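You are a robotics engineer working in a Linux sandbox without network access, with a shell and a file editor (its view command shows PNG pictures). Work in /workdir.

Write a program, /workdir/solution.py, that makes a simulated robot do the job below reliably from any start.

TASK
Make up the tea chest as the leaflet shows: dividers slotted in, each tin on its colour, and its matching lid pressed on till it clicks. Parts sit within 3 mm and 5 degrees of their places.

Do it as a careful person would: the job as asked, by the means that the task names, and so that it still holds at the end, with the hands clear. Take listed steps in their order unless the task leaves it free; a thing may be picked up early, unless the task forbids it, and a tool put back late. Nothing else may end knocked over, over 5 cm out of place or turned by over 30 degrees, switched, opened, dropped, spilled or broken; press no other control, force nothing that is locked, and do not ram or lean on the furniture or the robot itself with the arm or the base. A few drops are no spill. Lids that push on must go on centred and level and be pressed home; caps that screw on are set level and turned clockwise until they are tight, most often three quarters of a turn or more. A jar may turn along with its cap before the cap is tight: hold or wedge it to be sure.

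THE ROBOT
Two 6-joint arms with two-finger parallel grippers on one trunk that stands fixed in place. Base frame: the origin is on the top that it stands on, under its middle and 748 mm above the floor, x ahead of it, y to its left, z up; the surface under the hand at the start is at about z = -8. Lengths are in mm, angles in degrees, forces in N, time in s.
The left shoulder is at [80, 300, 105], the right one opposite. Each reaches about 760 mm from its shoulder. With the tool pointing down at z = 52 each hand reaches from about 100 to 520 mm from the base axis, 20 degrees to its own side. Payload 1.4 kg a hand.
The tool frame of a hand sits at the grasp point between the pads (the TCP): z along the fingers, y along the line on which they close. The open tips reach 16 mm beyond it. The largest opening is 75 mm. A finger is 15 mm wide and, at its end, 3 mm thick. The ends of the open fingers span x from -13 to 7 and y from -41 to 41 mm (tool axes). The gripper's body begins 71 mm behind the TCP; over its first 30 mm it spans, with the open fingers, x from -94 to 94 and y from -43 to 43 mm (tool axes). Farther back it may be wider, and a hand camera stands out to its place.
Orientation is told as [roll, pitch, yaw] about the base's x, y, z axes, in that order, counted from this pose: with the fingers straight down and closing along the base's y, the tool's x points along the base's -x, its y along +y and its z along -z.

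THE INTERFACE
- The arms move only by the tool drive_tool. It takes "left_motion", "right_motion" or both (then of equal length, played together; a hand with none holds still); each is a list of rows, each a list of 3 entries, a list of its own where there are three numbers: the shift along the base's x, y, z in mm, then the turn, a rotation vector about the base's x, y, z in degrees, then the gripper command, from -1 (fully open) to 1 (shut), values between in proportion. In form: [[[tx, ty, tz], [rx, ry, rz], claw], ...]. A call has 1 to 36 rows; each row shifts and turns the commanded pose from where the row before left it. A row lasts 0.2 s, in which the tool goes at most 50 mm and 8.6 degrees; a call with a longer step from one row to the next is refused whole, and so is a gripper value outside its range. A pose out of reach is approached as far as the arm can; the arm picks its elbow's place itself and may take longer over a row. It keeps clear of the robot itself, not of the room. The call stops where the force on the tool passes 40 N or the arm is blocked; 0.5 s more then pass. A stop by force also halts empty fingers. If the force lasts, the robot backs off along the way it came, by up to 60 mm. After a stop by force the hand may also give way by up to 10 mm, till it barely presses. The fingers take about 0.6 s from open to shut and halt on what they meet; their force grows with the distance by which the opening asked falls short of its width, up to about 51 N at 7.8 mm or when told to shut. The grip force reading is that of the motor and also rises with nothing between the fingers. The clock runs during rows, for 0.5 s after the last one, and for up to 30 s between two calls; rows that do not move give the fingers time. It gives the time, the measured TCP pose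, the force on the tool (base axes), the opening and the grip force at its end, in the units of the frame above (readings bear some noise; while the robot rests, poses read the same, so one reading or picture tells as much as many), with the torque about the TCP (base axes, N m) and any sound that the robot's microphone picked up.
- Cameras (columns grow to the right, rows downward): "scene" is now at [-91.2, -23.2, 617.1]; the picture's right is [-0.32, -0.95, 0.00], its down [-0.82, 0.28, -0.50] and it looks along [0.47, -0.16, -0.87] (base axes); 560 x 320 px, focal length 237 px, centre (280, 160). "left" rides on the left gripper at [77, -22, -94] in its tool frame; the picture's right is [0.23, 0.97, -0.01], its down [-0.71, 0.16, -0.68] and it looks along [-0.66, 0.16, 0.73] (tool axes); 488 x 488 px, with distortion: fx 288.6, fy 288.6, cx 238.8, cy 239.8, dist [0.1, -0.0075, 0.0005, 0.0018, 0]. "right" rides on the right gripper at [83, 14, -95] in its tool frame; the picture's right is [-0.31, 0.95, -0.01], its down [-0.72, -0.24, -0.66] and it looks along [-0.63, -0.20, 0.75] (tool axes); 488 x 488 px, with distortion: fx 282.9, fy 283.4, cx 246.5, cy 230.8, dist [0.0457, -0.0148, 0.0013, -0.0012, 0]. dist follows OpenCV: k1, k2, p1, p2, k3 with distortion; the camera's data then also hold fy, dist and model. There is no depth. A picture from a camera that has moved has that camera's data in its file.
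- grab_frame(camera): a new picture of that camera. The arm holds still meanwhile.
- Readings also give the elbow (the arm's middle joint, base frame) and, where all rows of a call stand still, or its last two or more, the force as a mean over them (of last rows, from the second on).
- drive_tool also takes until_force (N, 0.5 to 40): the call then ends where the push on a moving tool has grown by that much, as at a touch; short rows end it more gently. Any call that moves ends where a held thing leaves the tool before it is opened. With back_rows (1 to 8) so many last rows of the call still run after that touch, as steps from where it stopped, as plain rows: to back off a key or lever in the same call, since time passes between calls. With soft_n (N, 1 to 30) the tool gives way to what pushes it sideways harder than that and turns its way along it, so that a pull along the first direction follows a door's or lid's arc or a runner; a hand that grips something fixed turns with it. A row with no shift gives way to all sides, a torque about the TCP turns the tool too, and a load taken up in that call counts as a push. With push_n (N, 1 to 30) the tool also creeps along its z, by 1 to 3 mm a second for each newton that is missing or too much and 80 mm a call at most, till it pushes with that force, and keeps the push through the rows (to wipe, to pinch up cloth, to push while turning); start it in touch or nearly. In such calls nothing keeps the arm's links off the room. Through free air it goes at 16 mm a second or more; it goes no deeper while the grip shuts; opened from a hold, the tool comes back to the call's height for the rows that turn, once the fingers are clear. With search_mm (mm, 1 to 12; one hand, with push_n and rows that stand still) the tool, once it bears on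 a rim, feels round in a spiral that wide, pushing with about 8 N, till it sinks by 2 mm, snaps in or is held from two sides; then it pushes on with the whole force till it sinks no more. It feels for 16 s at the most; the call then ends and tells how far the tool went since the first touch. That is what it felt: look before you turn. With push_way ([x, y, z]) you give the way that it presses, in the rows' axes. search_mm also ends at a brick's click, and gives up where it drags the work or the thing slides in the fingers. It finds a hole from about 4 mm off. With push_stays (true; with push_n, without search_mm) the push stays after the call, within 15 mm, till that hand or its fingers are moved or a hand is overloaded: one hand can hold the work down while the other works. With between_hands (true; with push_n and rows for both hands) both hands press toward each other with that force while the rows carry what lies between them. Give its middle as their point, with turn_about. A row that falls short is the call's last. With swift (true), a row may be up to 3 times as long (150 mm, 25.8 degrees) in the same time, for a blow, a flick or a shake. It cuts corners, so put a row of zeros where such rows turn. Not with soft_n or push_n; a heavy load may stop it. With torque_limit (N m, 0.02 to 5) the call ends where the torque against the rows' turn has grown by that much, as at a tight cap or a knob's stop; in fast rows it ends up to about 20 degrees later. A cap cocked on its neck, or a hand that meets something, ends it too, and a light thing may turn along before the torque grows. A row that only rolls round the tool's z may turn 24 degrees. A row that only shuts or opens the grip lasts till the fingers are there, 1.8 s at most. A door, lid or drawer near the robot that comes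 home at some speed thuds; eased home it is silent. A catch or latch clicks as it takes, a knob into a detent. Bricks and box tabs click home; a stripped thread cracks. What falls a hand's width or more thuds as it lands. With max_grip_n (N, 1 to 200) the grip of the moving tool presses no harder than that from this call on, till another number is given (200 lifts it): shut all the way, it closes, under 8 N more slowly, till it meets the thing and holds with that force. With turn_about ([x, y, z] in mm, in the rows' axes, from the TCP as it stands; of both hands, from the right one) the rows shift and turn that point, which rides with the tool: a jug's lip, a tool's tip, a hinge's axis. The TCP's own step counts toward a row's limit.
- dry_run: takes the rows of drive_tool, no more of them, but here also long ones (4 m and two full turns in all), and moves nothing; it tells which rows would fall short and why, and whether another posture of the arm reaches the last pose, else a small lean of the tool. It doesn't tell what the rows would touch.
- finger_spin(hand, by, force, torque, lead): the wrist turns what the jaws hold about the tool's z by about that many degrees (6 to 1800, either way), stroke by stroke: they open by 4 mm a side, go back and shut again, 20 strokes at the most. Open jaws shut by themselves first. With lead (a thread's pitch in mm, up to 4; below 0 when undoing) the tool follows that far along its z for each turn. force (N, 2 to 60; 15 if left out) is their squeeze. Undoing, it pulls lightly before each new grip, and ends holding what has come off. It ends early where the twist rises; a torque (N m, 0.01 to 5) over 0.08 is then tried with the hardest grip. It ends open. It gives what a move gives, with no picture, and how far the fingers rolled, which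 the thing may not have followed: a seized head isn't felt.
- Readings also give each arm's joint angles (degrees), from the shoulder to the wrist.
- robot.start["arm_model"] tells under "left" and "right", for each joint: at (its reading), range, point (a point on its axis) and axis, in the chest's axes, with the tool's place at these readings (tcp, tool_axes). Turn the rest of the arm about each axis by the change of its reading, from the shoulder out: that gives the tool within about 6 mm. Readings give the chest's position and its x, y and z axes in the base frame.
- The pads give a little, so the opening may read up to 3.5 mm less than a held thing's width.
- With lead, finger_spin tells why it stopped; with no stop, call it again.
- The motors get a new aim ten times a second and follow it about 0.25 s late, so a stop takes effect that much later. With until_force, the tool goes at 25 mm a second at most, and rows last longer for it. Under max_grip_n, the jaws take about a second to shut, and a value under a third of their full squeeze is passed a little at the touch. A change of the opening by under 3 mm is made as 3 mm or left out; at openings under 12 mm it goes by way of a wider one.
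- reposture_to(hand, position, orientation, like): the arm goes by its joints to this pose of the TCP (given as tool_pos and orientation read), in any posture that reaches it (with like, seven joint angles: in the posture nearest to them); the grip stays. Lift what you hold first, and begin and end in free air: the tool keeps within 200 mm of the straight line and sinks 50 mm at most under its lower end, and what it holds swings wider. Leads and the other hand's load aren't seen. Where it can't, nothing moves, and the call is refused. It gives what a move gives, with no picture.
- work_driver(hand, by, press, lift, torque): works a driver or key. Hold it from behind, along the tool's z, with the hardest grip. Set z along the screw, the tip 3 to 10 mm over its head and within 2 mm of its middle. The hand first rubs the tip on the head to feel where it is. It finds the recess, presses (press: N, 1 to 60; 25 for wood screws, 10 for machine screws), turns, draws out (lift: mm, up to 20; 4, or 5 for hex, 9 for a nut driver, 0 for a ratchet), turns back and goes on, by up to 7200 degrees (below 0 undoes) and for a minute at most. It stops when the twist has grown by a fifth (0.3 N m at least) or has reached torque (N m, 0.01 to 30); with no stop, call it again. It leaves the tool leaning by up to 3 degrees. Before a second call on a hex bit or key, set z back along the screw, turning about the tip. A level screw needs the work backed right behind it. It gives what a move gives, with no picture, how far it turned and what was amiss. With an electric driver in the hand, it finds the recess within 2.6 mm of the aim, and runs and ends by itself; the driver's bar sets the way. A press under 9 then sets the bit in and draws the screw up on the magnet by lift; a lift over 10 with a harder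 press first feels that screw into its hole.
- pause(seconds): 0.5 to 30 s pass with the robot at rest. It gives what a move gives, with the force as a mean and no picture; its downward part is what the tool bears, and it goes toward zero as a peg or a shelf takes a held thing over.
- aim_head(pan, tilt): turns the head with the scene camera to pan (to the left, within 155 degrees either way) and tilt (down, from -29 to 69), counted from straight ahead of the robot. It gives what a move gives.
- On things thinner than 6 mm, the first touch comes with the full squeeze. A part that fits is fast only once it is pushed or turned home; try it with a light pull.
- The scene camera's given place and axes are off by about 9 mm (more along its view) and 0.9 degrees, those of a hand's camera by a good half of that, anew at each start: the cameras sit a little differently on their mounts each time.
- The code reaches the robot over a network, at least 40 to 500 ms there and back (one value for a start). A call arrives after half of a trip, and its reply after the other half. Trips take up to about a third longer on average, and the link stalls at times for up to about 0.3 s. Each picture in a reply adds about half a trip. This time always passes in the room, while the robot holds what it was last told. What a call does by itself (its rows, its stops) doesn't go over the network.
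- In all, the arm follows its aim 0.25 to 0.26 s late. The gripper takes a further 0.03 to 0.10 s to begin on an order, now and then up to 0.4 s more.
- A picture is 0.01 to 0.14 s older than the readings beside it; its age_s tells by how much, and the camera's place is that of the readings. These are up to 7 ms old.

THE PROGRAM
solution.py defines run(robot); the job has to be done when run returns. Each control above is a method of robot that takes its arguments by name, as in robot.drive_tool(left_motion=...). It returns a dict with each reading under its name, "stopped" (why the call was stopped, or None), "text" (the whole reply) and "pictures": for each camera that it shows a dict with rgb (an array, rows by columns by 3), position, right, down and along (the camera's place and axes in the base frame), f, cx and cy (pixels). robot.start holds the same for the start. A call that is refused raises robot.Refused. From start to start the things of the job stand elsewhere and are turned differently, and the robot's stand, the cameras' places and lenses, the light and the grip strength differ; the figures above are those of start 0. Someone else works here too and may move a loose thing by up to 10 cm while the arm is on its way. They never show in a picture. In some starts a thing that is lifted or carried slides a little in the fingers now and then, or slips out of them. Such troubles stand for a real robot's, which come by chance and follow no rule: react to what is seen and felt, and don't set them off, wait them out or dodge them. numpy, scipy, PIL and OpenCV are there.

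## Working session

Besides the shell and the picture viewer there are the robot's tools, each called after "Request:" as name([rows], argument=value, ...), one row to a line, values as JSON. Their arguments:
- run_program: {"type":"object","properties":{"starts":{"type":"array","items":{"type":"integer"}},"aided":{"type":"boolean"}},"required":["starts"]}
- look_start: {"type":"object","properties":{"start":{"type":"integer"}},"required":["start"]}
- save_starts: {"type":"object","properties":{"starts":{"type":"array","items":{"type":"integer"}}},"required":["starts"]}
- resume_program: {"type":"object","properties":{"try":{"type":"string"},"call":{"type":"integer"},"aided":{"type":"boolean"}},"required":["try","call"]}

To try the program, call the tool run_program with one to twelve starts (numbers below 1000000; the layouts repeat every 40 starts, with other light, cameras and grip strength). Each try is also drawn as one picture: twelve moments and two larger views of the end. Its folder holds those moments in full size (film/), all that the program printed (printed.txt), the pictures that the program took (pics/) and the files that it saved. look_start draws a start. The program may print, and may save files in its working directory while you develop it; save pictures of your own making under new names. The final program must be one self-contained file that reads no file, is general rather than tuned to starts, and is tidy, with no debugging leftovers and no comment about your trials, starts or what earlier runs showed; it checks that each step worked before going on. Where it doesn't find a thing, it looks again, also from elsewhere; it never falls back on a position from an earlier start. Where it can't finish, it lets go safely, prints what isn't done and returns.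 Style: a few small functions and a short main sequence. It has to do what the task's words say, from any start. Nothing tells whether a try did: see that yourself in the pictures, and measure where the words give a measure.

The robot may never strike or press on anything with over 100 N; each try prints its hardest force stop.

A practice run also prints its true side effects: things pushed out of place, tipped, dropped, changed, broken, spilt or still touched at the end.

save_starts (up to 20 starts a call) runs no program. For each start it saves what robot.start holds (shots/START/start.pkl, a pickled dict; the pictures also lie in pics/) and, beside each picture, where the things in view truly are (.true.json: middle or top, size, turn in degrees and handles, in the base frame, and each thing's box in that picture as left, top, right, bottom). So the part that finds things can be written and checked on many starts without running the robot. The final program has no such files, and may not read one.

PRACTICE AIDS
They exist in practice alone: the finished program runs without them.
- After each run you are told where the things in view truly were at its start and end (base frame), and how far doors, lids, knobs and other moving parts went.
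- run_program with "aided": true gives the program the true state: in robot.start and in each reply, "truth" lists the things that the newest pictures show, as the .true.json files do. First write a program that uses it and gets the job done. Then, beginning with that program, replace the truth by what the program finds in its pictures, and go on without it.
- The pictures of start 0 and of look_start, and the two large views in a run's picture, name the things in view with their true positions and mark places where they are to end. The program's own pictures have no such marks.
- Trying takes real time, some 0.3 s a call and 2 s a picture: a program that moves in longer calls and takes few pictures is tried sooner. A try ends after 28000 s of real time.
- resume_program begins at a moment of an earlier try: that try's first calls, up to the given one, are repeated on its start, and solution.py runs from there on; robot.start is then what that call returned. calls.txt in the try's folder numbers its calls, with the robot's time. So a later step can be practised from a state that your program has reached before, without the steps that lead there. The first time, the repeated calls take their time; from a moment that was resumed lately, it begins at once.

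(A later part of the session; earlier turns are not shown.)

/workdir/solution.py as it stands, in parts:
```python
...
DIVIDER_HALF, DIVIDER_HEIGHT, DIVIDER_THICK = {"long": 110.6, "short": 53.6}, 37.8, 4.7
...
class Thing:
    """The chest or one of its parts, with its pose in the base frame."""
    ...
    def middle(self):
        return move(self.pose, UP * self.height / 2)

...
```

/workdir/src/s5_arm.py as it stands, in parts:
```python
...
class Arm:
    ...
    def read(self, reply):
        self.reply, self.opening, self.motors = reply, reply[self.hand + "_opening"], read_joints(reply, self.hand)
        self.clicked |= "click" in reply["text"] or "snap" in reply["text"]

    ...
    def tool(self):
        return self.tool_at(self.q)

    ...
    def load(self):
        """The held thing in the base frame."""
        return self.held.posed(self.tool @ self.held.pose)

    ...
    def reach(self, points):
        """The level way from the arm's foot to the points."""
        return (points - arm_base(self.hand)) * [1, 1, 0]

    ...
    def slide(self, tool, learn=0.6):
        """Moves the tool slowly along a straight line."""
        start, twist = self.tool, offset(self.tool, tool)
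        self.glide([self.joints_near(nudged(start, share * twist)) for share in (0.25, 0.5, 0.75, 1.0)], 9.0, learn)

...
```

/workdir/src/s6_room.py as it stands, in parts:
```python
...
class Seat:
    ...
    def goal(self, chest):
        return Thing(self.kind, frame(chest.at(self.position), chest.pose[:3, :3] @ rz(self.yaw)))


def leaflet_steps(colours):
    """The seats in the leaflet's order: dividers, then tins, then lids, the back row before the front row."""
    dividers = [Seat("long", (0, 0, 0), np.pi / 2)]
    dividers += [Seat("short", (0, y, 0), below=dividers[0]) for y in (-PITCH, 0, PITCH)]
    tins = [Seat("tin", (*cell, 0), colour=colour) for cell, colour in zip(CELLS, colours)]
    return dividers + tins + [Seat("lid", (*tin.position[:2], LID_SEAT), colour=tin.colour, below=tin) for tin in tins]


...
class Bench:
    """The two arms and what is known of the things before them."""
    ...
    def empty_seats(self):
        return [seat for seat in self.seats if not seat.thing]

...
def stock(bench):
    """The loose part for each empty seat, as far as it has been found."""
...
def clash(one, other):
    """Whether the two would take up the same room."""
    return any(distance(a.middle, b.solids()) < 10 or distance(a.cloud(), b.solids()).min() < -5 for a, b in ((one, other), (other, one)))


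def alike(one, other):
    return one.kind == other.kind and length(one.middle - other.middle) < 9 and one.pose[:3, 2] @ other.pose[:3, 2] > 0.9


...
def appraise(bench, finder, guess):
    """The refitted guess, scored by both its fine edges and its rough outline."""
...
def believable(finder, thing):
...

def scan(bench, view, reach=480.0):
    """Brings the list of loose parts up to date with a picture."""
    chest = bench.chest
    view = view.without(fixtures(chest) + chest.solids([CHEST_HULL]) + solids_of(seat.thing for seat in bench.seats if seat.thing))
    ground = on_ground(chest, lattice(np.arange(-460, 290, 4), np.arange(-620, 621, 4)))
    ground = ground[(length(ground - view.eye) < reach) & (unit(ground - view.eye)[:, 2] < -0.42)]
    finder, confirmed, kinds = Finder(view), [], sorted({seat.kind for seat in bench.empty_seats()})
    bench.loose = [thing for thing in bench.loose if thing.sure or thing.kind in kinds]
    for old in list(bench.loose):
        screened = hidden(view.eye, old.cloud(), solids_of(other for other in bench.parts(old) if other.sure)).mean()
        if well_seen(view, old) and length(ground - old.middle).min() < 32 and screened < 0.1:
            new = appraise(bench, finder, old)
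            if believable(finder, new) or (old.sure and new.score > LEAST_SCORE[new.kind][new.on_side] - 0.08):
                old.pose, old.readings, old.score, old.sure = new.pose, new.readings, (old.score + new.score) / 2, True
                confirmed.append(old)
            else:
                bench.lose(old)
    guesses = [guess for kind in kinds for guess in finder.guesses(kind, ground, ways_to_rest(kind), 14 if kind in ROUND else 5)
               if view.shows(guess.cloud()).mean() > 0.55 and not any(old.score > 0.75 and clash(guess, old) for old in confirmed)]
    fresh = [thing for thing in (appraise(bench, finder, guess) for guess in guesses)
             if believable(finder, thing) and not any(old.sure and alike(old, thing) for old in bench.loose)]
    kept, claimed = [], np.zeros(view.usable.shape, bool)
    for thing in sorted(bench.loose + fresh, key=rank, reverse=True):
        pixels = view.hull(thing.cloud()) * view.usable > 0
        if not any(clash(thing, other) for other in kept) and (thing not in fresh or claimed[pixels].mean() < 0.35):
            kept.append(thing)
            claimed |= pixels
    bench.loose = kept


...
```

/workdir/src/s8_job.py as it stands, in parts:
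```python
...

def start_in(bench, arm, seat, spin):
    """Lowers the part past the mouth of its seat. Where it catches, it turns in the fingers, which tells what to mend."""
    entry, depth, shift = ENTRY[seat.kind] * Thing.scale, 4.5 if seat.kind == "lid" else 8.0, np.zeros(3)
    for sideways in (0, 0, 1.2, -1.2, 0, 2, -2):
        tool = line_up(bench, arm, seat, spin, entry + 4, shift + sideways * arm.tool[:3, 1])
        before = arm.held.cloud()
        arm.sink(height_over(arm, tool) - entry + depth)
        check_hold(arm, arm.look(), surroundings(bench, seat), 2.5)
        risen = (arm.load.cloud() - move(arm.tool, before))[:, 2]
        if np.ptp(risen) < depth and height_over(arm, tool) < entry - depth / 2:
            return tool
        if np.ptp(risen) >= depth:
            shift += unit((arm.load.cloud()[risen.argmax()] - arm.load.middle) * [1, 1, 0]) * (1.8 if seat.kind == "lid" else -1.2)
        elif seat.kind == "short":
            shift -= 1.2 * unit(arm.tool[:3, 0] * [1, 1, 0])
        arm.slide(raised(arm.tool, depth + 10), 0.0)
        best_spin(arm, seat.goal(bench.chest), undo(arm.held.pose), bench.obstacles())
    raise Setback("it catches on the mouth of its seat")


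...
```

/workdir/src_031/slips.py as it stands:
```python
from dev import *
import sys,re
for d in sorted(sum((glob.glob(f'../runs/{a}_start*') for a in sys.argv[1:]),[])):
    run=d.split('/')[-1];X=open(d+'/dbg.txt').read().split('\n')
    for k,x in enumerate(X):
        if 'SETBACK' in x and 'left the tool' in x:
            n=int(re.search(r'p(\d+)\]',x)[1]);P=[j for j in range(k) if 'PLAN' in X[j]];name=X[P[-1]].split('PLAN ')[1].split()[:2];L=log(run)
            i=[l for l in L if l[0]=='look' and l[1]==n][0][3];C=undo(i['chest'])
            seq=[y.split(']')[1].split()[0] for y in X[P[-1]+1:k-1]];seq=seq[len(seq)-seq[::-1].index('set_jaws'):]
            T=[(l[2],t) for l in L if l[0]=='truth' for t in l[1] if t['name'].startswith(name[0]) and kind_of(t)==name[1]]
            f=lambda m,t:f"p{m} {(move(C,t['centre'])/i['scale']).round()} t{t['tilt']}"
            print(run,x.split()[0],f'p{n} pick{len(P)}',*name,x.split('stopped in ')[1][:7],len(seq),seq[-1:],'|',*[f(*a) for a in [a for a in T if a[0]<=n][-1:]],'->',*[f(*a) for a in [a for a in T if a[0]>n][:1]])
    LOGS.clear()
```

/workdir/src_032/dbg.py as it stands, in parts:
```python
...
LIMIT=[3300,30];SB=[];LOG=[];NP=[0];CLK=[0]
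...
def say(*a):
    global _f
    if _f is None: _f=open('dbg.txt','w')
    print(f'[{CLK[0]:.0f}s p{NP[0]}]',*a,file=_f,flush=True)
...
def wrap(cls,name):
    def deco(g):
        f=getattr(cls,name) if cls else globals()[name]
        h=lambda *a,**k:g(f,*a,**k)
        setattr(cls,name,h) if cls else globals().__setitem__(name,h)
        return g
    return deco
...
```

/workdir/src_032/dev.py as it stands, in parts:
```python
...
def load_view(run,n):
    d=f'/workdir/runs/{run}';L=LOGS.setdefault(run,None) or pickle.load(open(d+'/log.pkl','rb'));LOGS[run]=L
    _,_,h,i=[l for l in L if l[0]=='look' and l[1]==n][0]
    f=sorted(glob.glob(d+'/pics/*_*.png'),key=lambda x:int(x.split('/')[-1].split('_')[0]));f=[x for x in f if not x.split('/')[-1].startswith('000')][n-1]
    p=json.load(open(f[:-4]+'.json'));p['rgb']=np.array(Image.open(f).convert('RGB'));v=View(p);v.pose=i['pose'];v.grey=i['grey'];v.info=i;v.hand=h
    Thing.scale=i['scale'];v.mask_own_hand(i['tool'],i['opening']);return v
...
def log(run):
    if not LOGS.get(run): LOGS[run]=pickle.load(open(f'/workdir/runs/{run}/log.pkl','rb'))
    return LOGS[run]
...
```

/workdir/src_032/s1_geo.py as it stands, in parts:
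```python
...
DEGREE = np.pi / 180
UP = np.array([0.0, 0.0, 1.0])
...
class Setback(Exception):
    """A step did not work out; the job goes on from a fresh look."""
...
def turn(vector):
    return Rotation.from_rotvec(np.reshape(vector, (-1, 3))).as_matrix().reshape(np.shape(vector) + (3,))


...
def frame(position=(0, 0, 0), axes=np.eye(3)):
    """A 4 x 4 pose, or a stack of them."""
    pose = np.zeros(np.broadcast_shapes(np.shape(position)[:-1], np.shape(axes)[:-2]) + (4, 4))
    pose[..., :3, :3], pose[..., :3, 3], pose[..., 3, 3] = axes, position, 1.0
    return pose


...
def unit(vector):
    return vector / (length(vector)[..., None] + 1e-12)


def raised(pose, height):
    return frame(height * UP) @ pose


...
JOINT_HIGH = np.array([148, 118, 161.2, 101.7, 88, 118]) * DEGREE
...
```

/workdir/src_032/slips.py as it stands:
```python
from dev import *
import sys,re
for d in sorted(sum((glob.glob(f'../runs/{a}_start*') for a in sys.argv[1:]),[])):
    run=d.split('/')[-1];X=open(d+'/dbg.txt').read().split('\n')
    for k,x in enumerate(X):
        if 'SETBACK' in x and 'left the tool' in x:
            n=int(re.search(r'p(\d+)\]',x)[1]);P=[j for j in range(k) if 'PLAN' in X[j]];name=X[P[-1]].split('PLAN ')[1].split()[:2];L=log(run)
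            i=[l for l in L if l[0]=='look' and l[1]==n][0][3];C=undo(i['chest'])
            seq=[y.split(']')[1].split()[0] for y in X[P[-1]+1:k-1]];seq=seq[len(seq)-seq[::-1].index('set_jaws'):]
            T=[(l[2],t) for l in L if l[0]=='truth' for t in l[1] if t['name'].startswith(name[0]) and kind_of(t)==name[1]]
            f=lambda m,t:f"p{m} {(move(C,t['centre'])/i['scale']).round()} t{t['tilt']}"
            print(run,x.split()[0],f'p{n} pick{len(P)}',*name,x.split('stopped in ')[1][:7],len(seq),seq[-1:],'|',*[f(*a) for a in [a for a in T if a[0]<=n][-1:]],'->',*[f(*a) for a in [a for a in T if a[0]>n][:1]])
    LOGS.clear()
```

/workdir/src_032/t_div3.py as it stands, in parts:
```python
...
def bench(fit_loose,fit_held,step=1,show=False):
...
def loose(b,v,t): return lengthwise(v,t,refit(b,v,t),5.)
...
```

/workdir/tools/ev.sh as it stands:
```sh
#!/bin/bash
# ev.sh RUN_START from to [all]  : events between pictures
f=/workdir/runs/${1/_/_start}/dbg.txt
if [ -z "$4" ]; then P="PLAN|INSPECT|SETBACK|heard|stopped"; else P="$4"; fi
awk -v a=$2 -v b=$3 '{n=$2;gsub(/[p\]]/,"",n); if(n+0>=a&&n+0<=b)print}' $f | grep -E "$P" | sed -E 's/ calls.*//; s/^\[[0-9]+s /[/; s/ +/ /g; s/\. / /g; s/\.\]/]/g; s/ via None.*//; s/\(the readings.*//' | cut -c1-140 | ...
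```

View /tmp/e35.png

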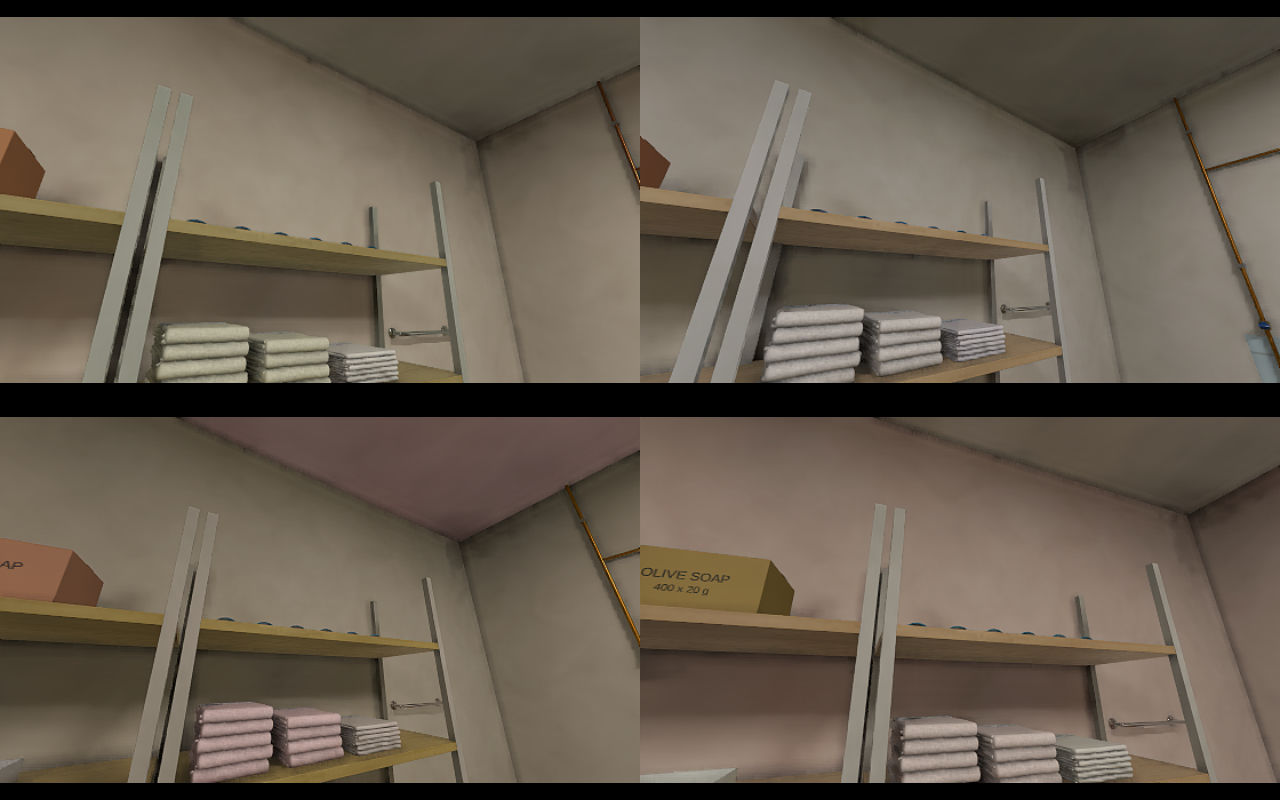

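```bash
cd /workdir/src; export OMP_NUM_THREADS=1; ../tools/ev.sh 035_856 20 50 | head -24; echo; ../tools/ev.sh 035_286 40 62 | head -16; cat > t_flip.py <<'E'
from dev import *
import re
rows=[]
for s in(161,286,690,856):
    run=f'035_start{s}';d='/workdir/runs/'+run
    f=[x for x in sorted(glob.glob(d+'/pics/*_*.png'),key=lambda x:int(x.split('/')[-1].split('_')[0])) if not x.split('/')[-1].startswith('000')]
    for n in re.findall(r'p(\d+)\] SETBACK it is no longer',open(d+'/dbg.txt').read())[:3]:
        n=int(n);rows.append(np.hstack([cv2.resize(cv2.imread(f[min(k,len(f))-1])[30:330,94:394],(130,130),interpolation=cv2.INTER_AREA) for k in(n-2,n-1,n,n+2,n+3)]+[np.full((130,8,3),255,np.uint8)]))
cv2.imwrite('/tmp/fl.png',np.vstack([np.hstack(rows[i:i+2]) for i in range(0,12,2)]))
E
python t_flip.py
```

```text
[p24] PLAN FLIP red lid
[p24] PLAN red lid red lid [ 243 -257 14] ln180 s0.92 right tilt -135 x 0 via red lid [119 2 19] ln90 s0.92 1.9s
[p25] SETBACK a pose was out of reach
[p25] PLAN red lid red lid [ 241 -255 14] ln179 s0.89 left tilt 135 x 0 via red lid [168 580 19] ln90 s0.89 1.8s
[p25] SETBACK a pose was out of reach
[p25] PLAN red lid red lid [ 241 -255 14] ln179 s0.89 left tilt 135 x 0 via red lid [168 580 19] ln90 s0.89 1.8s
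[p25] SETBACK a pose was out of reach
[p25] PLAN red lid red lid [ 241 -255 14] ln179 s0.89 left tilt 135 x 0 via red lid [168 580 19] ln90 s0.89 1.9s
[p25] SETBACK a pose was out of reach
[p25] PLAN red lid red lid [ 241 -255 14] ln179 s0.89 left tilt 135 x 0 via red lid [168 580 19] ln90 s0.89 2.0s
[p25] SETBACK a pose was out of reach
[p25] PLAN red lid red lid [ 241 -255 14] ln179 s0.89 left tilt 135 x 0 via red lid [168 580 19] ln90 s0.89 2.0s
[p28] PLAN red lid red lid [166 578 19] ln90 s0.83 m1.0 left tilt -45 x 0
[p29] SETBACK it is no longer where it was
[p29] PLAN FLIPPED red lid
[p30] PLAN red lid red lid [194 576 4] ln0 s0.85 m3.0 left tilt 22 x 0
[p33] SETBACK there is no room for the hand
[p33] PLAN END red lid
[p33] PLAN FLIP blue lid
[p33] PLAN blue lid blue lid [ 291 -411 4] ln180 s0.87 right tilt -145 x 0 via blue lid [119 2 19] ln90 s0.87 2.1s
[p36] PLAN blue lid blue lid [119 5 19] ln90 s0.96 left tilt -45 x 0
[p37] SETBACK it is no longer where it was
[p38] PLAN blue lid blue lid [115 -28 3] ln0 s0.83 m2.5 right tilt 17 x 0
[p41] PLAN FLIPPED blue lid

[p43] PLAN FLIP red lid
[p43] PLAN red lid red lid [ 292 -181 12] ln180 s0.90 right tilt 135 x 0 via red lid [ 309 -472 18] ln90 s0.90 2.2s
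[p46] PLAN red lid red lid [ 308 -470 18] ln90 s0.92 right tilt -45 x 0
[p47] SETBACK it is no longer where it was
[p55] PLAN red lid red lid [ 334 -449 0] ln0 s0.86 right tilt 17 x 0
[p58] PLAN FLIPPED red lid
[p58] PLAN red lid red lid [ 292 -181 13] ln0 s0.90 right tilt 17 x 0
[p61] PLAN END red lid
[p61] PLAN FLIP blue lid
[p61] PLAN blue lid blue lid [ 331 -264 12] ln179 s0.91 right tilt 135 x 0 via blue lid [ 309 -472 18] ln90 s0.91 2.2s
```

View /tmp/fl.png

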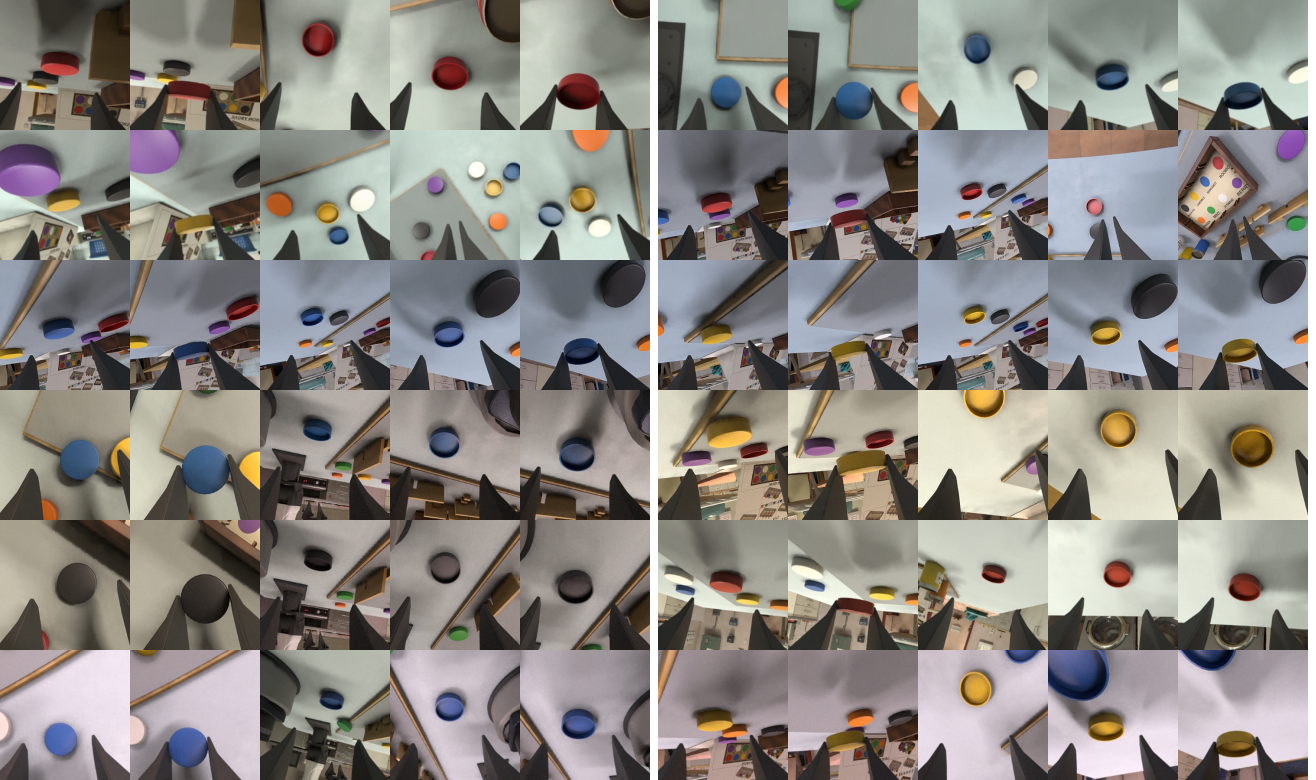

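```bash
cd /workdir/src; export OMP_NUM_THREADS=1; grep -B1 -A1 SETBACK ../runs/033_start174/dbg.txt | cut -c1-220 | head -4; for r in 020 021 022 023 024 025 026 027 028 029 031 035; do python slips.py $r 2>/dev/null; done | cut -c1-62; grep -E "call .*reach" ../runs/035_start856/dbg.txt | cut -c1-330 | sed -n '1,3p;19,20p'; python - <<'E'
import pickle,numpy as np
np.set_printoptions(precision=0,suppress=True,linewidth=200)
L=pickle.load(open('/workdir/runs/035_start856/log.pkl','rb'))
i=[k for k,l in enumerate(L) if l[0]=='look' and l[1]==25][0]
S=[l for l in L[i:] if l[0]=='send'][:44]
for l in S[:4]+S[-6:]: print(l[1],np.degrees(l[2]),len(l[3]),np.degrees(l[3][-1]),np.degrees(l[4]),l[5])
E
sed -n '/def wake/,/def row/p' s5_arm.py
```

```text
[1603s p175] call 857 drive_tool ['stopped in row 5 (right hand): the held thing left the tool; the commanded pose is now the measured one']
[1605s p175] SETBACK stopped in row 5 (right hand): the held thing left the tool; the commanded pose is now the measured one
[1606s p175]   set_jaws 10.0 [-0.2  0.   0.1 -0.   0.   0. ] open 10.0
021_start21 [444s p59 pick5 red tin row 7 ( 0 [] | p59 [-258. 
021_start21 [631s p83 pick8 yellow tin row 24  2 ['fit'] | p83
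021_start21 [1730s p198 pick25 green tin row 10  1 ['call'] | 
021_start21 [2056s p224 pick26 green tin row 6 ( 0 [] | p224 [
021_start29 [882s p94 pick10 yellow tin row 7 ( 0 [] | p94 [-9
021_start29 [2427s p240 pick30 green tin row 10  2 ['fit'] | p
021_start29 [2469s p243 pick31 green tin row 10  0 [] | p236 [
024_start34 [727s p66 pick5 short divider row 3 ( 2 ['fit'] | 
024_start34 [2179s p205 pick9 red tin row 16  2 ['fit'] | p205
025_start38 [1239s p112 pick7 blue tin row 6 ( 0 [] | p112 [-1
025_start38 [1574s p148 pick13 white tin row 8 ( 0 [] | p148 [
027_start46 [468s p45 pick1 long divider row 7 ( 0 [] | ->
027_start46 [894s p92 pick7 blue tin row 6 ( 0 [] | p92 [-85. 
028_start100 [1233s p132 pick18 purple tin row 7 ( 0 [] | ->
028_start83 [949s p108 pick12 white tin row 10  2 ['fit'] | ->
028_start83 [1124s p123 pick15 green tin row 6 ( 1 ['fit'] | -
028_start95 [924s p101 pick8 yellow tin row 6 ( 2 ['fit'] | ->
029_start104 [621s p63 pick6 blue tin row 22  2 ['fit'] | ->
029_start107 [623s p73 pick8 yellow tin row 8 ( 0 [] | ->
029_start108 [728s p85 pick9 purple tin row 9 ( 2 ['fit'] | ->
031_start126 [767s p80 pick6 blue tin row 8 ( 0 [] | ->
031_start126 [1175s p122 pick10 purple tin row 10  0 [] | ->
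[220s p25] call 75 dry_run ["right hand would fall short: row 4, 5, 6, 7, 8, 10, 11 (row 4: the arm would meet the robot's body; short by 8.0 mm and 14.0 degrees; another posture of the arm reaches the last pose)"]
[220s p25] call 76 dry_run ["right hand would fall short: row 4, 5, 6, 7, 8 (row 4: the arm would meet the robot's body; short by 4.0 mm and 8.0 degrees; another posture of the arm reaches the last pose)"]
[243s p25] call 79 drive_tool ["right hand out of reach, approached as far as the arm can: row 15 (row 15: the arm would meet the robot's body; short by 7.0 mm and 2.0 degrees)"]
[307s p25] call 138 drive_tool ["right hand out of reach, approached as far as the arm can: row 1 (row 1: the arm would meet the robot's body; short by 7.0 mm and 1.0 degrees)"]
[312s p25] call 142 drive_tool ["right hand out of reach, approached as far as the arm can: row 4 (row 4: the arm would meet the robot's body; short by 4.0 mm and 0.0 degrees)"]
right [-42.   3. 119.  90. -38.  47.] 212 [ 65.  -0. 129.  76.  37. -57.] [-40. -49. 147.  72. -40.  87.] 73.8
right [-40. -49. 147.  72. -40.  87.] 2 [-40. -49. 147.  72. -40.  87.] [-40. -49. 147.  72. -40.  87.] 73.8
right [-40. -49. 147.  72. -40.  87.] 18 [-51. -47. 135.  91. -42.  72.] [-42. -48. 144.  76. -41.  83.] 73.8
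right [-42. -48. 144.  76. -41.  83.] 2 [-42. -48. 144.  76. -41.  83.] [-42. -48. 144.  76. -41.  83.] 73.8
left [-80.  40.  51.  53. -24. -31.] 9 [-78.  43.  54.  45. -23. -30.] [-78.  42.  55.  44. -23. -30.] 74.1
left [-78.  42.  55.  44. -23. -30.] 2 [-78.  43.  54.  45. -23. -30.] [-78.  42.  55.  44. -23. -30.] 53.3
left [-78.  42.  55.  44. -23. -30.] 6 [-78.  44.  55.  43. -23. -30.] [-78.  44.  55.  43. -23. -30.] 53.3
left [-78.  44.  55.  43. -23. -30.] 2 [-78.  44.  55.  42. -24. -30.] [-78.  44.  55.  42. -23. -30.] 53.3
left [-78.  44.  55.  42. -23. -30.] 6 [-77.  47.  54.  40. -23. -29.] [-77.  46.  55.  40. -23. -29.] 53.0
left [-77.  46.  55.  40. -23. -29.] 2 [-77.  47.  55.  39. -23. -29.] [-77.  46.  55.  39. -23. -29.] 53.3
    def wake(self):
        """Makes the commanded pose known, since rows only tell its changes."""
        reply = self.robot.pause(seconds=0.5)
        self.aim = read_joints(reply, self.hand)
        position, orientation, joints = (reply[self.hand + name] for name in ("_tool_pos", "_orientation", "_joint angles"))
        try:
            self.read(self.robot.reposture_to(hand=self.hand, position=position, orientation=orientation, like=joints))
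        except self.robot.Refused:
            self.read(reply)

    def row(self, step):
```

```bash
cd /workdir/src; cat > jog.py <<'E'
from dbg import *  #DEV
LIMIT[:]=[4200,30];JOGGED=set()
@wrap(None,'start_in')
def _jog(f,b,arm,seat,spin):
    k=b.seats.index(seat)
    if k==17 and seat not in JOGGED:
        JOGGED.add(seat);say('PLAN TILT',seat.name);seat.below.jostled=True
        out=unit(arm.reach(arm.tool[:3,3]));R=seat.goal(b.chest).pose[:3,:3]
        return f(b,arm,seat,frame(axes=R.T@turn(np.cross(UP,out)*(JOINT_HIGH[3]-arm.motors[3]+2*DEGREE))@R)@spin)
    r=f(b,arm,seat,spin)
    if k in(13,15,18) and seat not in JOGGED:
        JOGGED.add(seat);d=b.chest.pose[:3,:3]@{13:[5,5,0],15:[-6,2,0],18:[5,-5,0]}[k]
        arm.slide(frame(d)@arm.tool,0.0);arm.slide(raised(arm.tool,25),0.0);say('PLAN JOG',seat.name);raise Setback('jogged on purpose')
    return r
E
../build.sh s[1-9]_*.py dbg.py jog.py
```

```text
2138 ../solution.py
```

Request:
run_program(starts=[901,773], aided=true)

```text
start 901: the program ran to its end; ended at 4207 s after 2322 calls; force stops 0; side effects: none; picture: runs/036_start901/film.png
truly, at the start (base frame, mm): long divider middle [349.0, -203.0, 21.0], turned 121.0 degrees; short divider middle [235.0, -106.0, 21.0], turned 121.0 degrees; short divider middle [307.0, -228.0, 21.0], turned 121.0 degrees; short divider middle [380.0, -350.0, 21.0], turned 121.0 degrees; black tea tin middle [326.0, 79.0, 31.0], turned 21.0 degrees; yellow tea tin middle [290.0, -41.0, 31.0], turned 36.0 degrees; blue tea tin middle [343.0, -20.0, 31.0], turned 81.0 degrees; red tea tin middle [95.0, -60.0, 12.0], turned 127.0 degrees; orange tea tin middle [351.0, 209.0, 31.0], turned 153.0 degrees; green tea tin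 middle [179.0, 173.0, 20.0], turned -11.0 degrees; white tea tin middle [172.0, -2.0, 31.0], turned 53.0 degrees; purple tea tin middle [269.0, 224.0, 20.0], turned 156.0 degrees; black tin lid middle [714.0, -493.0, -3.0], turned -28.0 degrees; yellow tin lid middle [501.0, -412.0, 8.0], turned -39.0 degrees; blue tin lid middle [487.0, -597.0, -3.0], turned -147.0 degrees; red tin lid middle [569.0, -312.0, 8.0], turned 2.0 degrees
truly, at the end (base frame, mm): long divider middle [452.0, -142.0, 27.0], turned -59.0 degrees; short divider middle [422.0, -92.0, 27.0], turned 31.0 degrees; short divider middle [307.0, -227.0, 21.0], turned 121.0 degrees; short divider middle [380.0, -350.0, 21.0], turned 121.0 degrees; black tea tin middle [433.0, -51.0, 37.0], turned -37.0 degrees; yellow tea tin middle [463.0, -102.0, 37.0], turned 46.0 degrees; blue tea tin middle [493.0, -152.0, 37.0], turned 58.0 degrees; red tea tin middle [524.0, -201.0, 37.0], turned -56.0 degrees; orange tea tin middle [381.0, -81.0, 37.0], turned 161.0 degrees; green tea tin middle [412.0, -132.0, 37.0], turned -14.0 degrees; white tea tin middle [442.0, -182.0, 37.0], turned 14.0 degrees; purple tea tin middle [475.0, -232.0, 37.0], turned 93.0 degrees; yellow tin lid middle [463.0, -102.0, 64.0], turned -13.0 degrees; orange tin lid middle [650.0, -548.0, -3.0], turned 92.0 degrees; white tin lid middle [442.0, -182.0, 64.0], turned 36.0 degrees; purple tin lid middle [289.0, -484.0, -3.0], turned -54.0 degrees
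['run:2103', 'run:2008', 'fill:1985', 'fetch:1901', 'draw_near:1709', 'travel:1169', 'glide:966', 'follow:955', 'send:922', 'f:2028'] TimeoutError()
calls 2322 pics 522 real 4470 cpu 498 clock 4205.3 setbacks 26

start 773: the program ran to its end; ended at 2557 s after 1357 calls; force stops 0; side effects: none; picture: runs/036_start773/film.png
truly, at the start (base frame, mm): long divider middle [289.0, -22.0, 29.0], turned 91.0 degrees; short divider middle [238.0, 116.0, 29.0], turned 91.0 degrees; short divider middle [241.0, -23.0, 29.0], turned 91.0 degrees; short divider middle [257.0, -163.0, 29.0], turned 93.0 degrees; black tea tin middle [393.0, 161.0, 39.0], turned -7.0 degrees; yellow tea tin middle [401.0, 278.0, 39.0], turned 15.0 degrees; blue tea tin middle [455.0, 150.0, 39.0], turned -79.0 degrees; red tea tin middle [253.0, 382.0, 28.0], turned -39.0 degrees; orange tea tin middle [460.0, 220.0, 39.0], turned 70.0 degrees; green tea tin middle [168.0, 226.0, 28.0], turned 155.0 degrees; white tea tin middle [196.0, 59.0, 39.0], turned -11.0 degrees; purple tea tin middle [396.0, 380.0, 28.0], turned -173.0 degrees; black tin lid middle [207.0, -473.0, 6.0], turned -171.0 degrees; yellow tin lid middle [442.0, -195.0, 16.0], turned 6.0 degrees; blue tin lid middle [463.0, -476.0, 6.0], turned 10.0 degrees; red tin lid middle [526.0, -265.0, 13.0], turned -91.0 degrees
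truly, at the end (base frame, mm): long divider middle [404.0, -20.0, 35.0], turned 91.0 degrees; short divider middle [404.0, 38.0, 35.0], turned -179.0 degrees; short divider middle [404.0, -20.0, 35.0], turned -179.0 degrees; short divider middle [405.0, -78.0, 35.0], turned 1.0 degrees; black tea tin middle [431.0, 67.0, 45.0], turned 22.0 degrees; yellow tea tin middle [432.0, 10.0, 45.0], turned -25.0 degrees; blue tea tin middle [434.0, -48.0, 45.0], turned -94.0 degrees; red tea tin middle [433.0, -106.0, 45.0], turned -132.0 degrees; orange tea tin middle [375.0, 65.0, 45.0], turned 22.0 degrees; green tea tin middle [376.0, 9.0, 45.0], turned 105.0 degrees; white tea tin middle [375.0, -48.0, 45.0], turned -29.0 degrees; purple tea tin middle [378.0, -107.0, 45.0], turned 64.0 degrees; black tin lid middle [431.0, 67.0, 71.0], turned -72.0 degrees; yellow tin lid middle [432.0, 10.0, 71.0], turned 28.0 degrees; blue tin lid middle [434.0, -48.0, 71.0], turned 69.0 degrees; red tin lid middle [433.0, -106.0, 71.0], turned -95.0 degrees
The chest is made up.
calls 1357 pics 276 real 2611 cpu 205 clock 2557.1 setbacks 7
```

```bash
cd /workdir; cp final_032.py solution.py; cd src; for s in 901 773; do echo == $s; ../tools/ev.sh 036_$s 0 999 "PLAN|INSPECT|SETBACK|STRAYS" | grep -A5 -E "JOG|TILT" | cut -c1-100; done
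```

```text
== 901
[p250] PLAN JOG blue lid
[p250] SETBACK jogged on purpose
[p251] INSPECT blue tin [ 5.24 1.84 -0 ] ln0.0 s0.62 
[p251] PLAN blue tin blue tin [ 498 -147 37] ln0 s0.62 m1.7 right tilt 17 x 0
[p256] INSPECT blue tin [ 0.2 1.09 -0 ] ln0.0 s0.73 
[p256] PLAN blue lid blue lid [ 303 -554 -3] ln0 s0.45 right tilt 17 x 0
--
[p303] PLAN JOG black lid
[p303] SETBACK jogged on purpose
[p304] INSPECT black tin [-3.29 -1.21 -0 ] ln0.0 s0.73 
[p304] PLAN black tin black tin [432 -53 37] ln0 s0.73 right tilt 17 x 0
[p309] INSPECT black tin [ 0.15 0.56 -0 ] ln0.0 s0.78 
[p309] PLAN black lid black lid [ 307 -557 -3] ln0 s0.64 right tilt 17 x 0
--
[p487] PLAN TILT white lid
[p488] SETBACK the arm cannot hold it level over its seat
[p489] INSPECT white tin [ 0.18 0.74 -0 ] ln0.0 s0.72 
[p489] PLAN white lid white lid [ 323 -582 -3] ln0 s0.69 right tilt 12 x 0
[p500] INSPECT white lid [-0.14 -0.22 -0 ] ln0.0 s0.72 clicked
[p500] PLAN green lid green lid [ 328 -355 4] ln25 s0.86 right tilt 12 x 0
[p508] PLAN JOG green lid
[p508] SETBACK jogged on purpose
[p509] INSPECT green tin [ 3.83 -6.77 -0 ] ln0.0 s0.74 
[p509] PLAN green tin green tin [ 421 -135 37] ln0 s0.74 right tilt 12 x 0
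[p514] INSPECT green tin [-0.16 0.17 -0 ] ln0.0 s0.75 
[p514] PLAN green lid green lid [ 310 -418 -3] ln0 s0.53 right tilt 12 x 0
== 773
[p163] PLAN JOG blue lid
[p163] SETBACK jogged on purpose
[p164] INSPECT blue tin [ 4.23 3.38 -0 ] ln0.0 s0.80 
[p164] PLAN blue tin blue tin [437 -48 46] ln0 s0.80 m1.5 right tilt 17 x 0
[p170] INSPECT blue tin [ 0.04 0.29 -0 ] ln0.0 s0.83 
[p170] PLAN blue lid blue lid [ 293 -489 7] ln0 s0.55 right tilt 17 x 0
--
[p199] PLAN JOG black lid
[p199] SETBACK jogged on purpose
[p200] INSPECT black tin [-2.85 1.24 -0 ] ln0.0 s0.77 
[p200] PLAN black tin black tin [428 65 46] ln0 s0.77 left tilt 17 x 0
[p205] INSPECT black tin [-0.23 -0.18 -0 ] ln0.0 s0.76 
[p205] PLAN black lid black lid [ 305 -477 7] ln0 s0.59 right tilt 27 x 0
--
[p226] PLAN TILT white lid
[p227] SETBACK the arm cannot hold it level over its seat
[p228] INSPECT white tin [ 0.2 0.34 -0 ] ln0.0 s0.81 
[p228] PLAN white lid white lid [ 257 -527 7] ln0 s0.66 right tilt 12 x 0
[p237] INSPECT white lid [-0.65 0.83 -0 ] ln0.0 s0.76 clicked
[p237] PLAN green lid green lid [ 264 -336 17] ln1 s0.84 right tilt 12 x 0
[p244] PLAN JOG green lid
[p244] SETBACK jogged on purpose
[p245] INSPECT green tin [ 4.19 -4.01 -0 ] ln0.0 s0.83 
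[p245] PLAN green tin green tin [379 2 46] ln0 s0.83 left tilt 22 x 0
[p250] INSPECT green tin [ 0.5 0.21 -0 ] ln0.0 s0.82 
[p250] PLAN green lid green lid [ 257 -526 7] ln0 s0.63 right tilt 12 x 0
```

```bash
cd /workdir/src; grep STOCK ../runs/036_start901/dbg.txt | grep -o -E "'(short|long)[^']*'|MISSING.*" | tr '\n' ' '; echo; ../tools/ev.sh 036_901 0 135 "PLAN|INSPECT|SETBACK" | cut -c1-110 | head -24; grep -E "scan .*short" ../runs/036_start901/dbg.txt | sed -E "s/'[a-z]+ (tin|lid)[^']*',? ?//g; s/ +/ /g" | cut -c1-200 | head -12; sed -n '/^def take_stock/,$p' s6_room.py
```

```text
'long [ 352. -201.   21.] ln1 s0.76' 'short [ 236. -104.   21.] ln0 s0.76' 'short [ 310. -227.   21.] ln0 s0.75' 'short [ 382. -349.   21.] ln1 s0.72' MISSING [] 'long [ 339. -277.   21.] ln0 s0.68' 'short [ 236. -104.   21.] ln0 s0.76' MISSING ['short divider', 'short divider'] 'long [ 339. -277.   21.] ln0 s0.68' 'short [ 236. -105.   20.] ln0 s0.76' MISSING ['short divider', 'short divider'] 'long [ 339. -277.   21.] ln0 s0.68' 'short [ 236. -105.   20.] ln0 s0.76' MISSING ['short divider', 'short divider'] 'long [ 339. -277.   21.] ln0 s0.68' 'short [ 236. -105.   20.] ln0 s0.76' MISSING ['short divider', 'short divider'] 'long [ 339. -277.   21.] ln0 s0.68' 'short [ 236. -105.   20.] ln0 s0.76' MISSING ['short divider', 'short divider'] 'long [ 339. -277.   21.] ln0 s0.68' 'short [ 237. -105.   21.] ln0 s0.77' MISSING ['short divider', 'short divider'] 'long [ 339. -277.   21.] ln0 s0.68' 'short [ 237. -105.   21.] ln0 s0.77' MISSING ['short divider', 'short divider'] 'long [ 339. -277.   21.] ln0 s0.68' 'short [ 237. -105.   21.] ln0 s0.77' MISSING ['short divider', 'short divider'] 'long [ 339. -277.   21.] ln0 s0.68' MISSING ['short divider', 'short divider'] 'long [ 339. -277.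   21.] ln0 s0.68' MISSING ['short divider', 'short divider'] 'long [ 339. -277.   21.] ln0 s0.68' MISSING ['short divider', 'short divider'] 'long [ 339. -277.   21.] ln0 s0.68' MISSING ['short divider', 'short divider'] 'long [ 339. -277.   21.] ln0 s0.68' MISSING ['short divider', 'short divider'] 'long [ 339. -277.   21.] ln0 s0.68' MISSING ['short divider', 'short divider'] 'long [ 339. -277.   21.] ln0 s0.68' MISSING ['short divider', 'short divider'] 'long [ 339. -277.   21.] ln0 s0.68' MISSING ['short divider', 'short divider'] 
[p25] PLAN long divider long [ 352 -201 21] ln1 s0.76 right tilt -7 x -29
[p32] INSPECT long divider [-0.58 -0.39 -0 ] ln0.0 s0.72 
[p40] SETBACK it has not been found
[p48] SETBACK it has not been found
[p56] SETBACK it has not been found
[p64] SETBACK it has not been found
[p72] SETBACK it has not been found
[p80] SETBACK it has not been found
[p88] SETBACK it has not been found
[p96] SETBACK it has not been found
[p96] PLAN short divider short [ 237 -105 21] ln0 s0.77 right tilt 12 x -24
[p103] INSPECT short divider [ 0.01 -0.07 -0 ] ln0.0 s0.73 
[p111] SETBACK it has not been found
[p119] SETBACK it has not been found
[p127] SETBACK it has not been found
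[p135] SETBACK it has not been found
[120s p17] scan right 10 8 + ['short [ 382. -349. 21.] ln1 s0.72'] - []
[214s p26] scan right 19 18 + ['long [ 339. -277. 21.] ln0 s0.68'] - ['short [ 309. -227. 21.] ln0 s0.74', 'short [ 383. -350. 20.] ln0 s0.71']
def take_stock(bench, looks):
    """Looks over the table, the likeliest places first, till a part is known for every empty seat; gives the views."""
    outlooks, tried, views = {}, [], []
    for _ in range(looks):
        found = stock(bench)
        wanted = {seat.kind for seat in bench.empty_seats() if seat not in found}
        if not wanted:
            break
        glimpses = [thing for thing in bench.loose if not thing.sure and thing.kind in wanted and thing not in tried][:1]
        tried, choices = tried + glimpses, []
        for arm in bench.arms:
            if arm not in outlooks:
                arm.set_jaws(12.0)
                q, cameras = bench.outlooks(arm)
                outlooks[arm] = q, cameras, arm.would_show(cameras, bench.places, 420, 0.6, 25)
            q, cameras, shown = outlooks[arm]
            gain = shown @ bench.interest * (1.0 if arm is bench.busy else 0.4)
            for glimpse in glimpses:
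                gain *= 1 + 3 * telling(glimpse, cameras[:, :3, 3]) * arm.would_show(cameras, glimpse.cloud()[::6], 400, 0.55, 10).all(1)
            choices.append((gain.max(), arm, q[gain.argmax()], shown[gain.argmax()]))
        _, arm, q, shown = max(choices, key=lambda choice: choice[0])
        bench.use(arm)
        bench.travel(arm, q)
        bench.interest[shown] *= 0.2
        views.append(arm.look())
        scan(bench, views[-1])
    return views


def search(bench, seat):
    """Looks for a missing part: on the table, then in and round the chest."""
    bench.interest += 0.3 * bench.in_chest
    views = take_stock(bench, 8)
    if seat.kind in ROUND and seat not in stock(bench):
        glimpses = [thing for thing in bench.loose if thing.kind == seat.kind and not thing.sure and rank(thing) > 0.72]
        bench.loose = list(stock(bench).values())
        found = [cross_checked(bench, stray, views) for view in views for stray in [*glimpses, *strays(bench, view, seat.kind)]
                 if in_sight(view, stray)] + glimpses
        merits = [stray.score + 0.1 * (stray.sure and stray in glimpses) - 0.04 * min(stray.misfits[seat.colour], 5) for stray in found]
        if max(merits, default=0) > 0.54:
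            stray = found[np.argmax(merits)]
            stray.sure, stray.readings = True, np.r_[12.0 * (np.arange(len(COLOURS)) != seat.colour), 3]
            bench.loose.append(stray)
```

```bash
cd /workdir/src; export OMP_NUM_THREADS=1; cat > t_ph.py <<'E'
from dev import *
from s8_job import *
def bench_at(run,n):
    v=load_view(run,n);i=v.info;b=Bench.__new__(Bench);b.chest=Thing('chest',i['chest'],1);b.seats=leaflet_steps([3,2,1,0,7,6,5,4]);b.places=np.zeros((1,3));b.interest=np.zeros(1);b.loose=[]
    for s,(p,d) in zip(b.seats,i['seats']):
        if p is not None: s.thing,s.done=Thing(s.kind,p,.8),d
    for k,p,sc,m in i['parts'][:i['nloose']]:
        t=Thing(k,p,sc);t.readings=np.r_[m,1];t.sure=True;b.loose.append(t)
    return b,v
D=lambda b:[(t.kind,*t.middle[:2].round().astype(int).tolist()) for t in b.loose if t.kind in DIVIDER_HALF]
for k in range(3):
    b,v=bench_at('036_start901',26);scan(b,v,330.);print(26,D(b))
b,v=bench_at('036_start901',33)
for n in range(33,37): scan(b,load_view('036_start901',n));print(n,D(b))
E
echo before; python t_ph.py; python - <<'E'
def sub(f,a,b):
    s=open(f).read(); assert s.count(a)==1,(f,a,s.count(a)); open(f,'w').write(s.replace(a,b))
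sub('s6_room.py','if thing.sure or thing.kind in kinds]','if thing.kind in kinds]')
sub('s6_room.py','''    fresh = [thing for thing in (appraise(bench, finder, guess) for guess in guesses)
             if believable(finder, thing) and not any(old.sure and alike(old, thing) for old in bench.loose)]
''','''    fresh = [thing for thing in (appraise(bench, finder, guess) for guess in guesses) if believable(finder, thing) and is_new(bench, thing)]
''')
sub('s6_room.py','''def scan(''','''def is_new(bench, thing):
    """Whether it is not a known part over again, nor a known part mistaken for one of a kind that is not lacking."""
    found = stock(bench)
    lacking = any(seat.kind == thing.kind and seat not in found for seat in bench.empty_seats())
    mistaken = not lacking and any(old.kind != thing.kind and clash(old, thing) for old in found.values())
    return not mistaken and not any(old.sure and alike(old, thing) for old in bench.loose)


def scan(''')
E
echo after; python t_ph.py; ../build.sh s[1-9]_*.py; grep -c -i -E "DEV\b|dbg|pickle|truth|open\(" ../solution.py; rm -rf ../src_037; mkdir ../src_037; cp s[1-9]_*.py ../src_037
```

```text
before
26 [('long', 352, -201), ('short', 236, -104), ('short', 309, -227), ('short', 383, -350)]
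26 [('long', 352, -201), ('short', 236, -104), ('short', 309, -227), ('short', 383, -350)]
26 [('long', 352, -201), ('short', 236, -104), ('short', 309, -227), ('short', 383, -350)]
33 [('long', 339, -277), ('short', 236, -104)]
34 [('long', 339, -277), ('short', 236, -104)]
35 [('long', 339, -277), ('short', 236, -104)]
36 [('long', 339, -277), ('short', 236, -104)]
after
26 [('long', 352, -201), ('short', 236, -104), ('short', 309, -227), ('short', 383, -350)]
26 [('long', 352, -201), ('short', 236, -104), ('short', 309, -227), ('short', 383, -350)]
26 [('long', 352, -201), ('short', 236, -104), ('short', 309, -227), ('short', 383, -350)]
33 [('short', 236, -104)]
34 [('short', 236, -104)]
35 [('short', 236, -104)]
36 [('short', 236, -104), ('short', 381, -350)]
2021 ../solution.py
0
```

```bash
cd /workdir/src; export OMP_NUM_THREADS=1; sed -i '/^for k in range(3)/,$d' t_ph.py; cat >> t_ph.py <<'E'
b,v=bench_at('036_start901',33);ph=[t for t in b.loose if t.kind=='long'][0]
print('phantom taken as new:',is_new(bench_at('036_start901',26)[0],ph))
for n in range(33,45): scan(b,load_view('036_start901',n));print(n,len(D(b)),end='; ')
E
python t_ph.py; echo
```

```text
phantom taken as new: False
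33 1; 34 1; 35 1; 36 2; 37 3; 38 3; 39 3; 40 3; 41 3; 42 3; 43 3; 44 3; 
```

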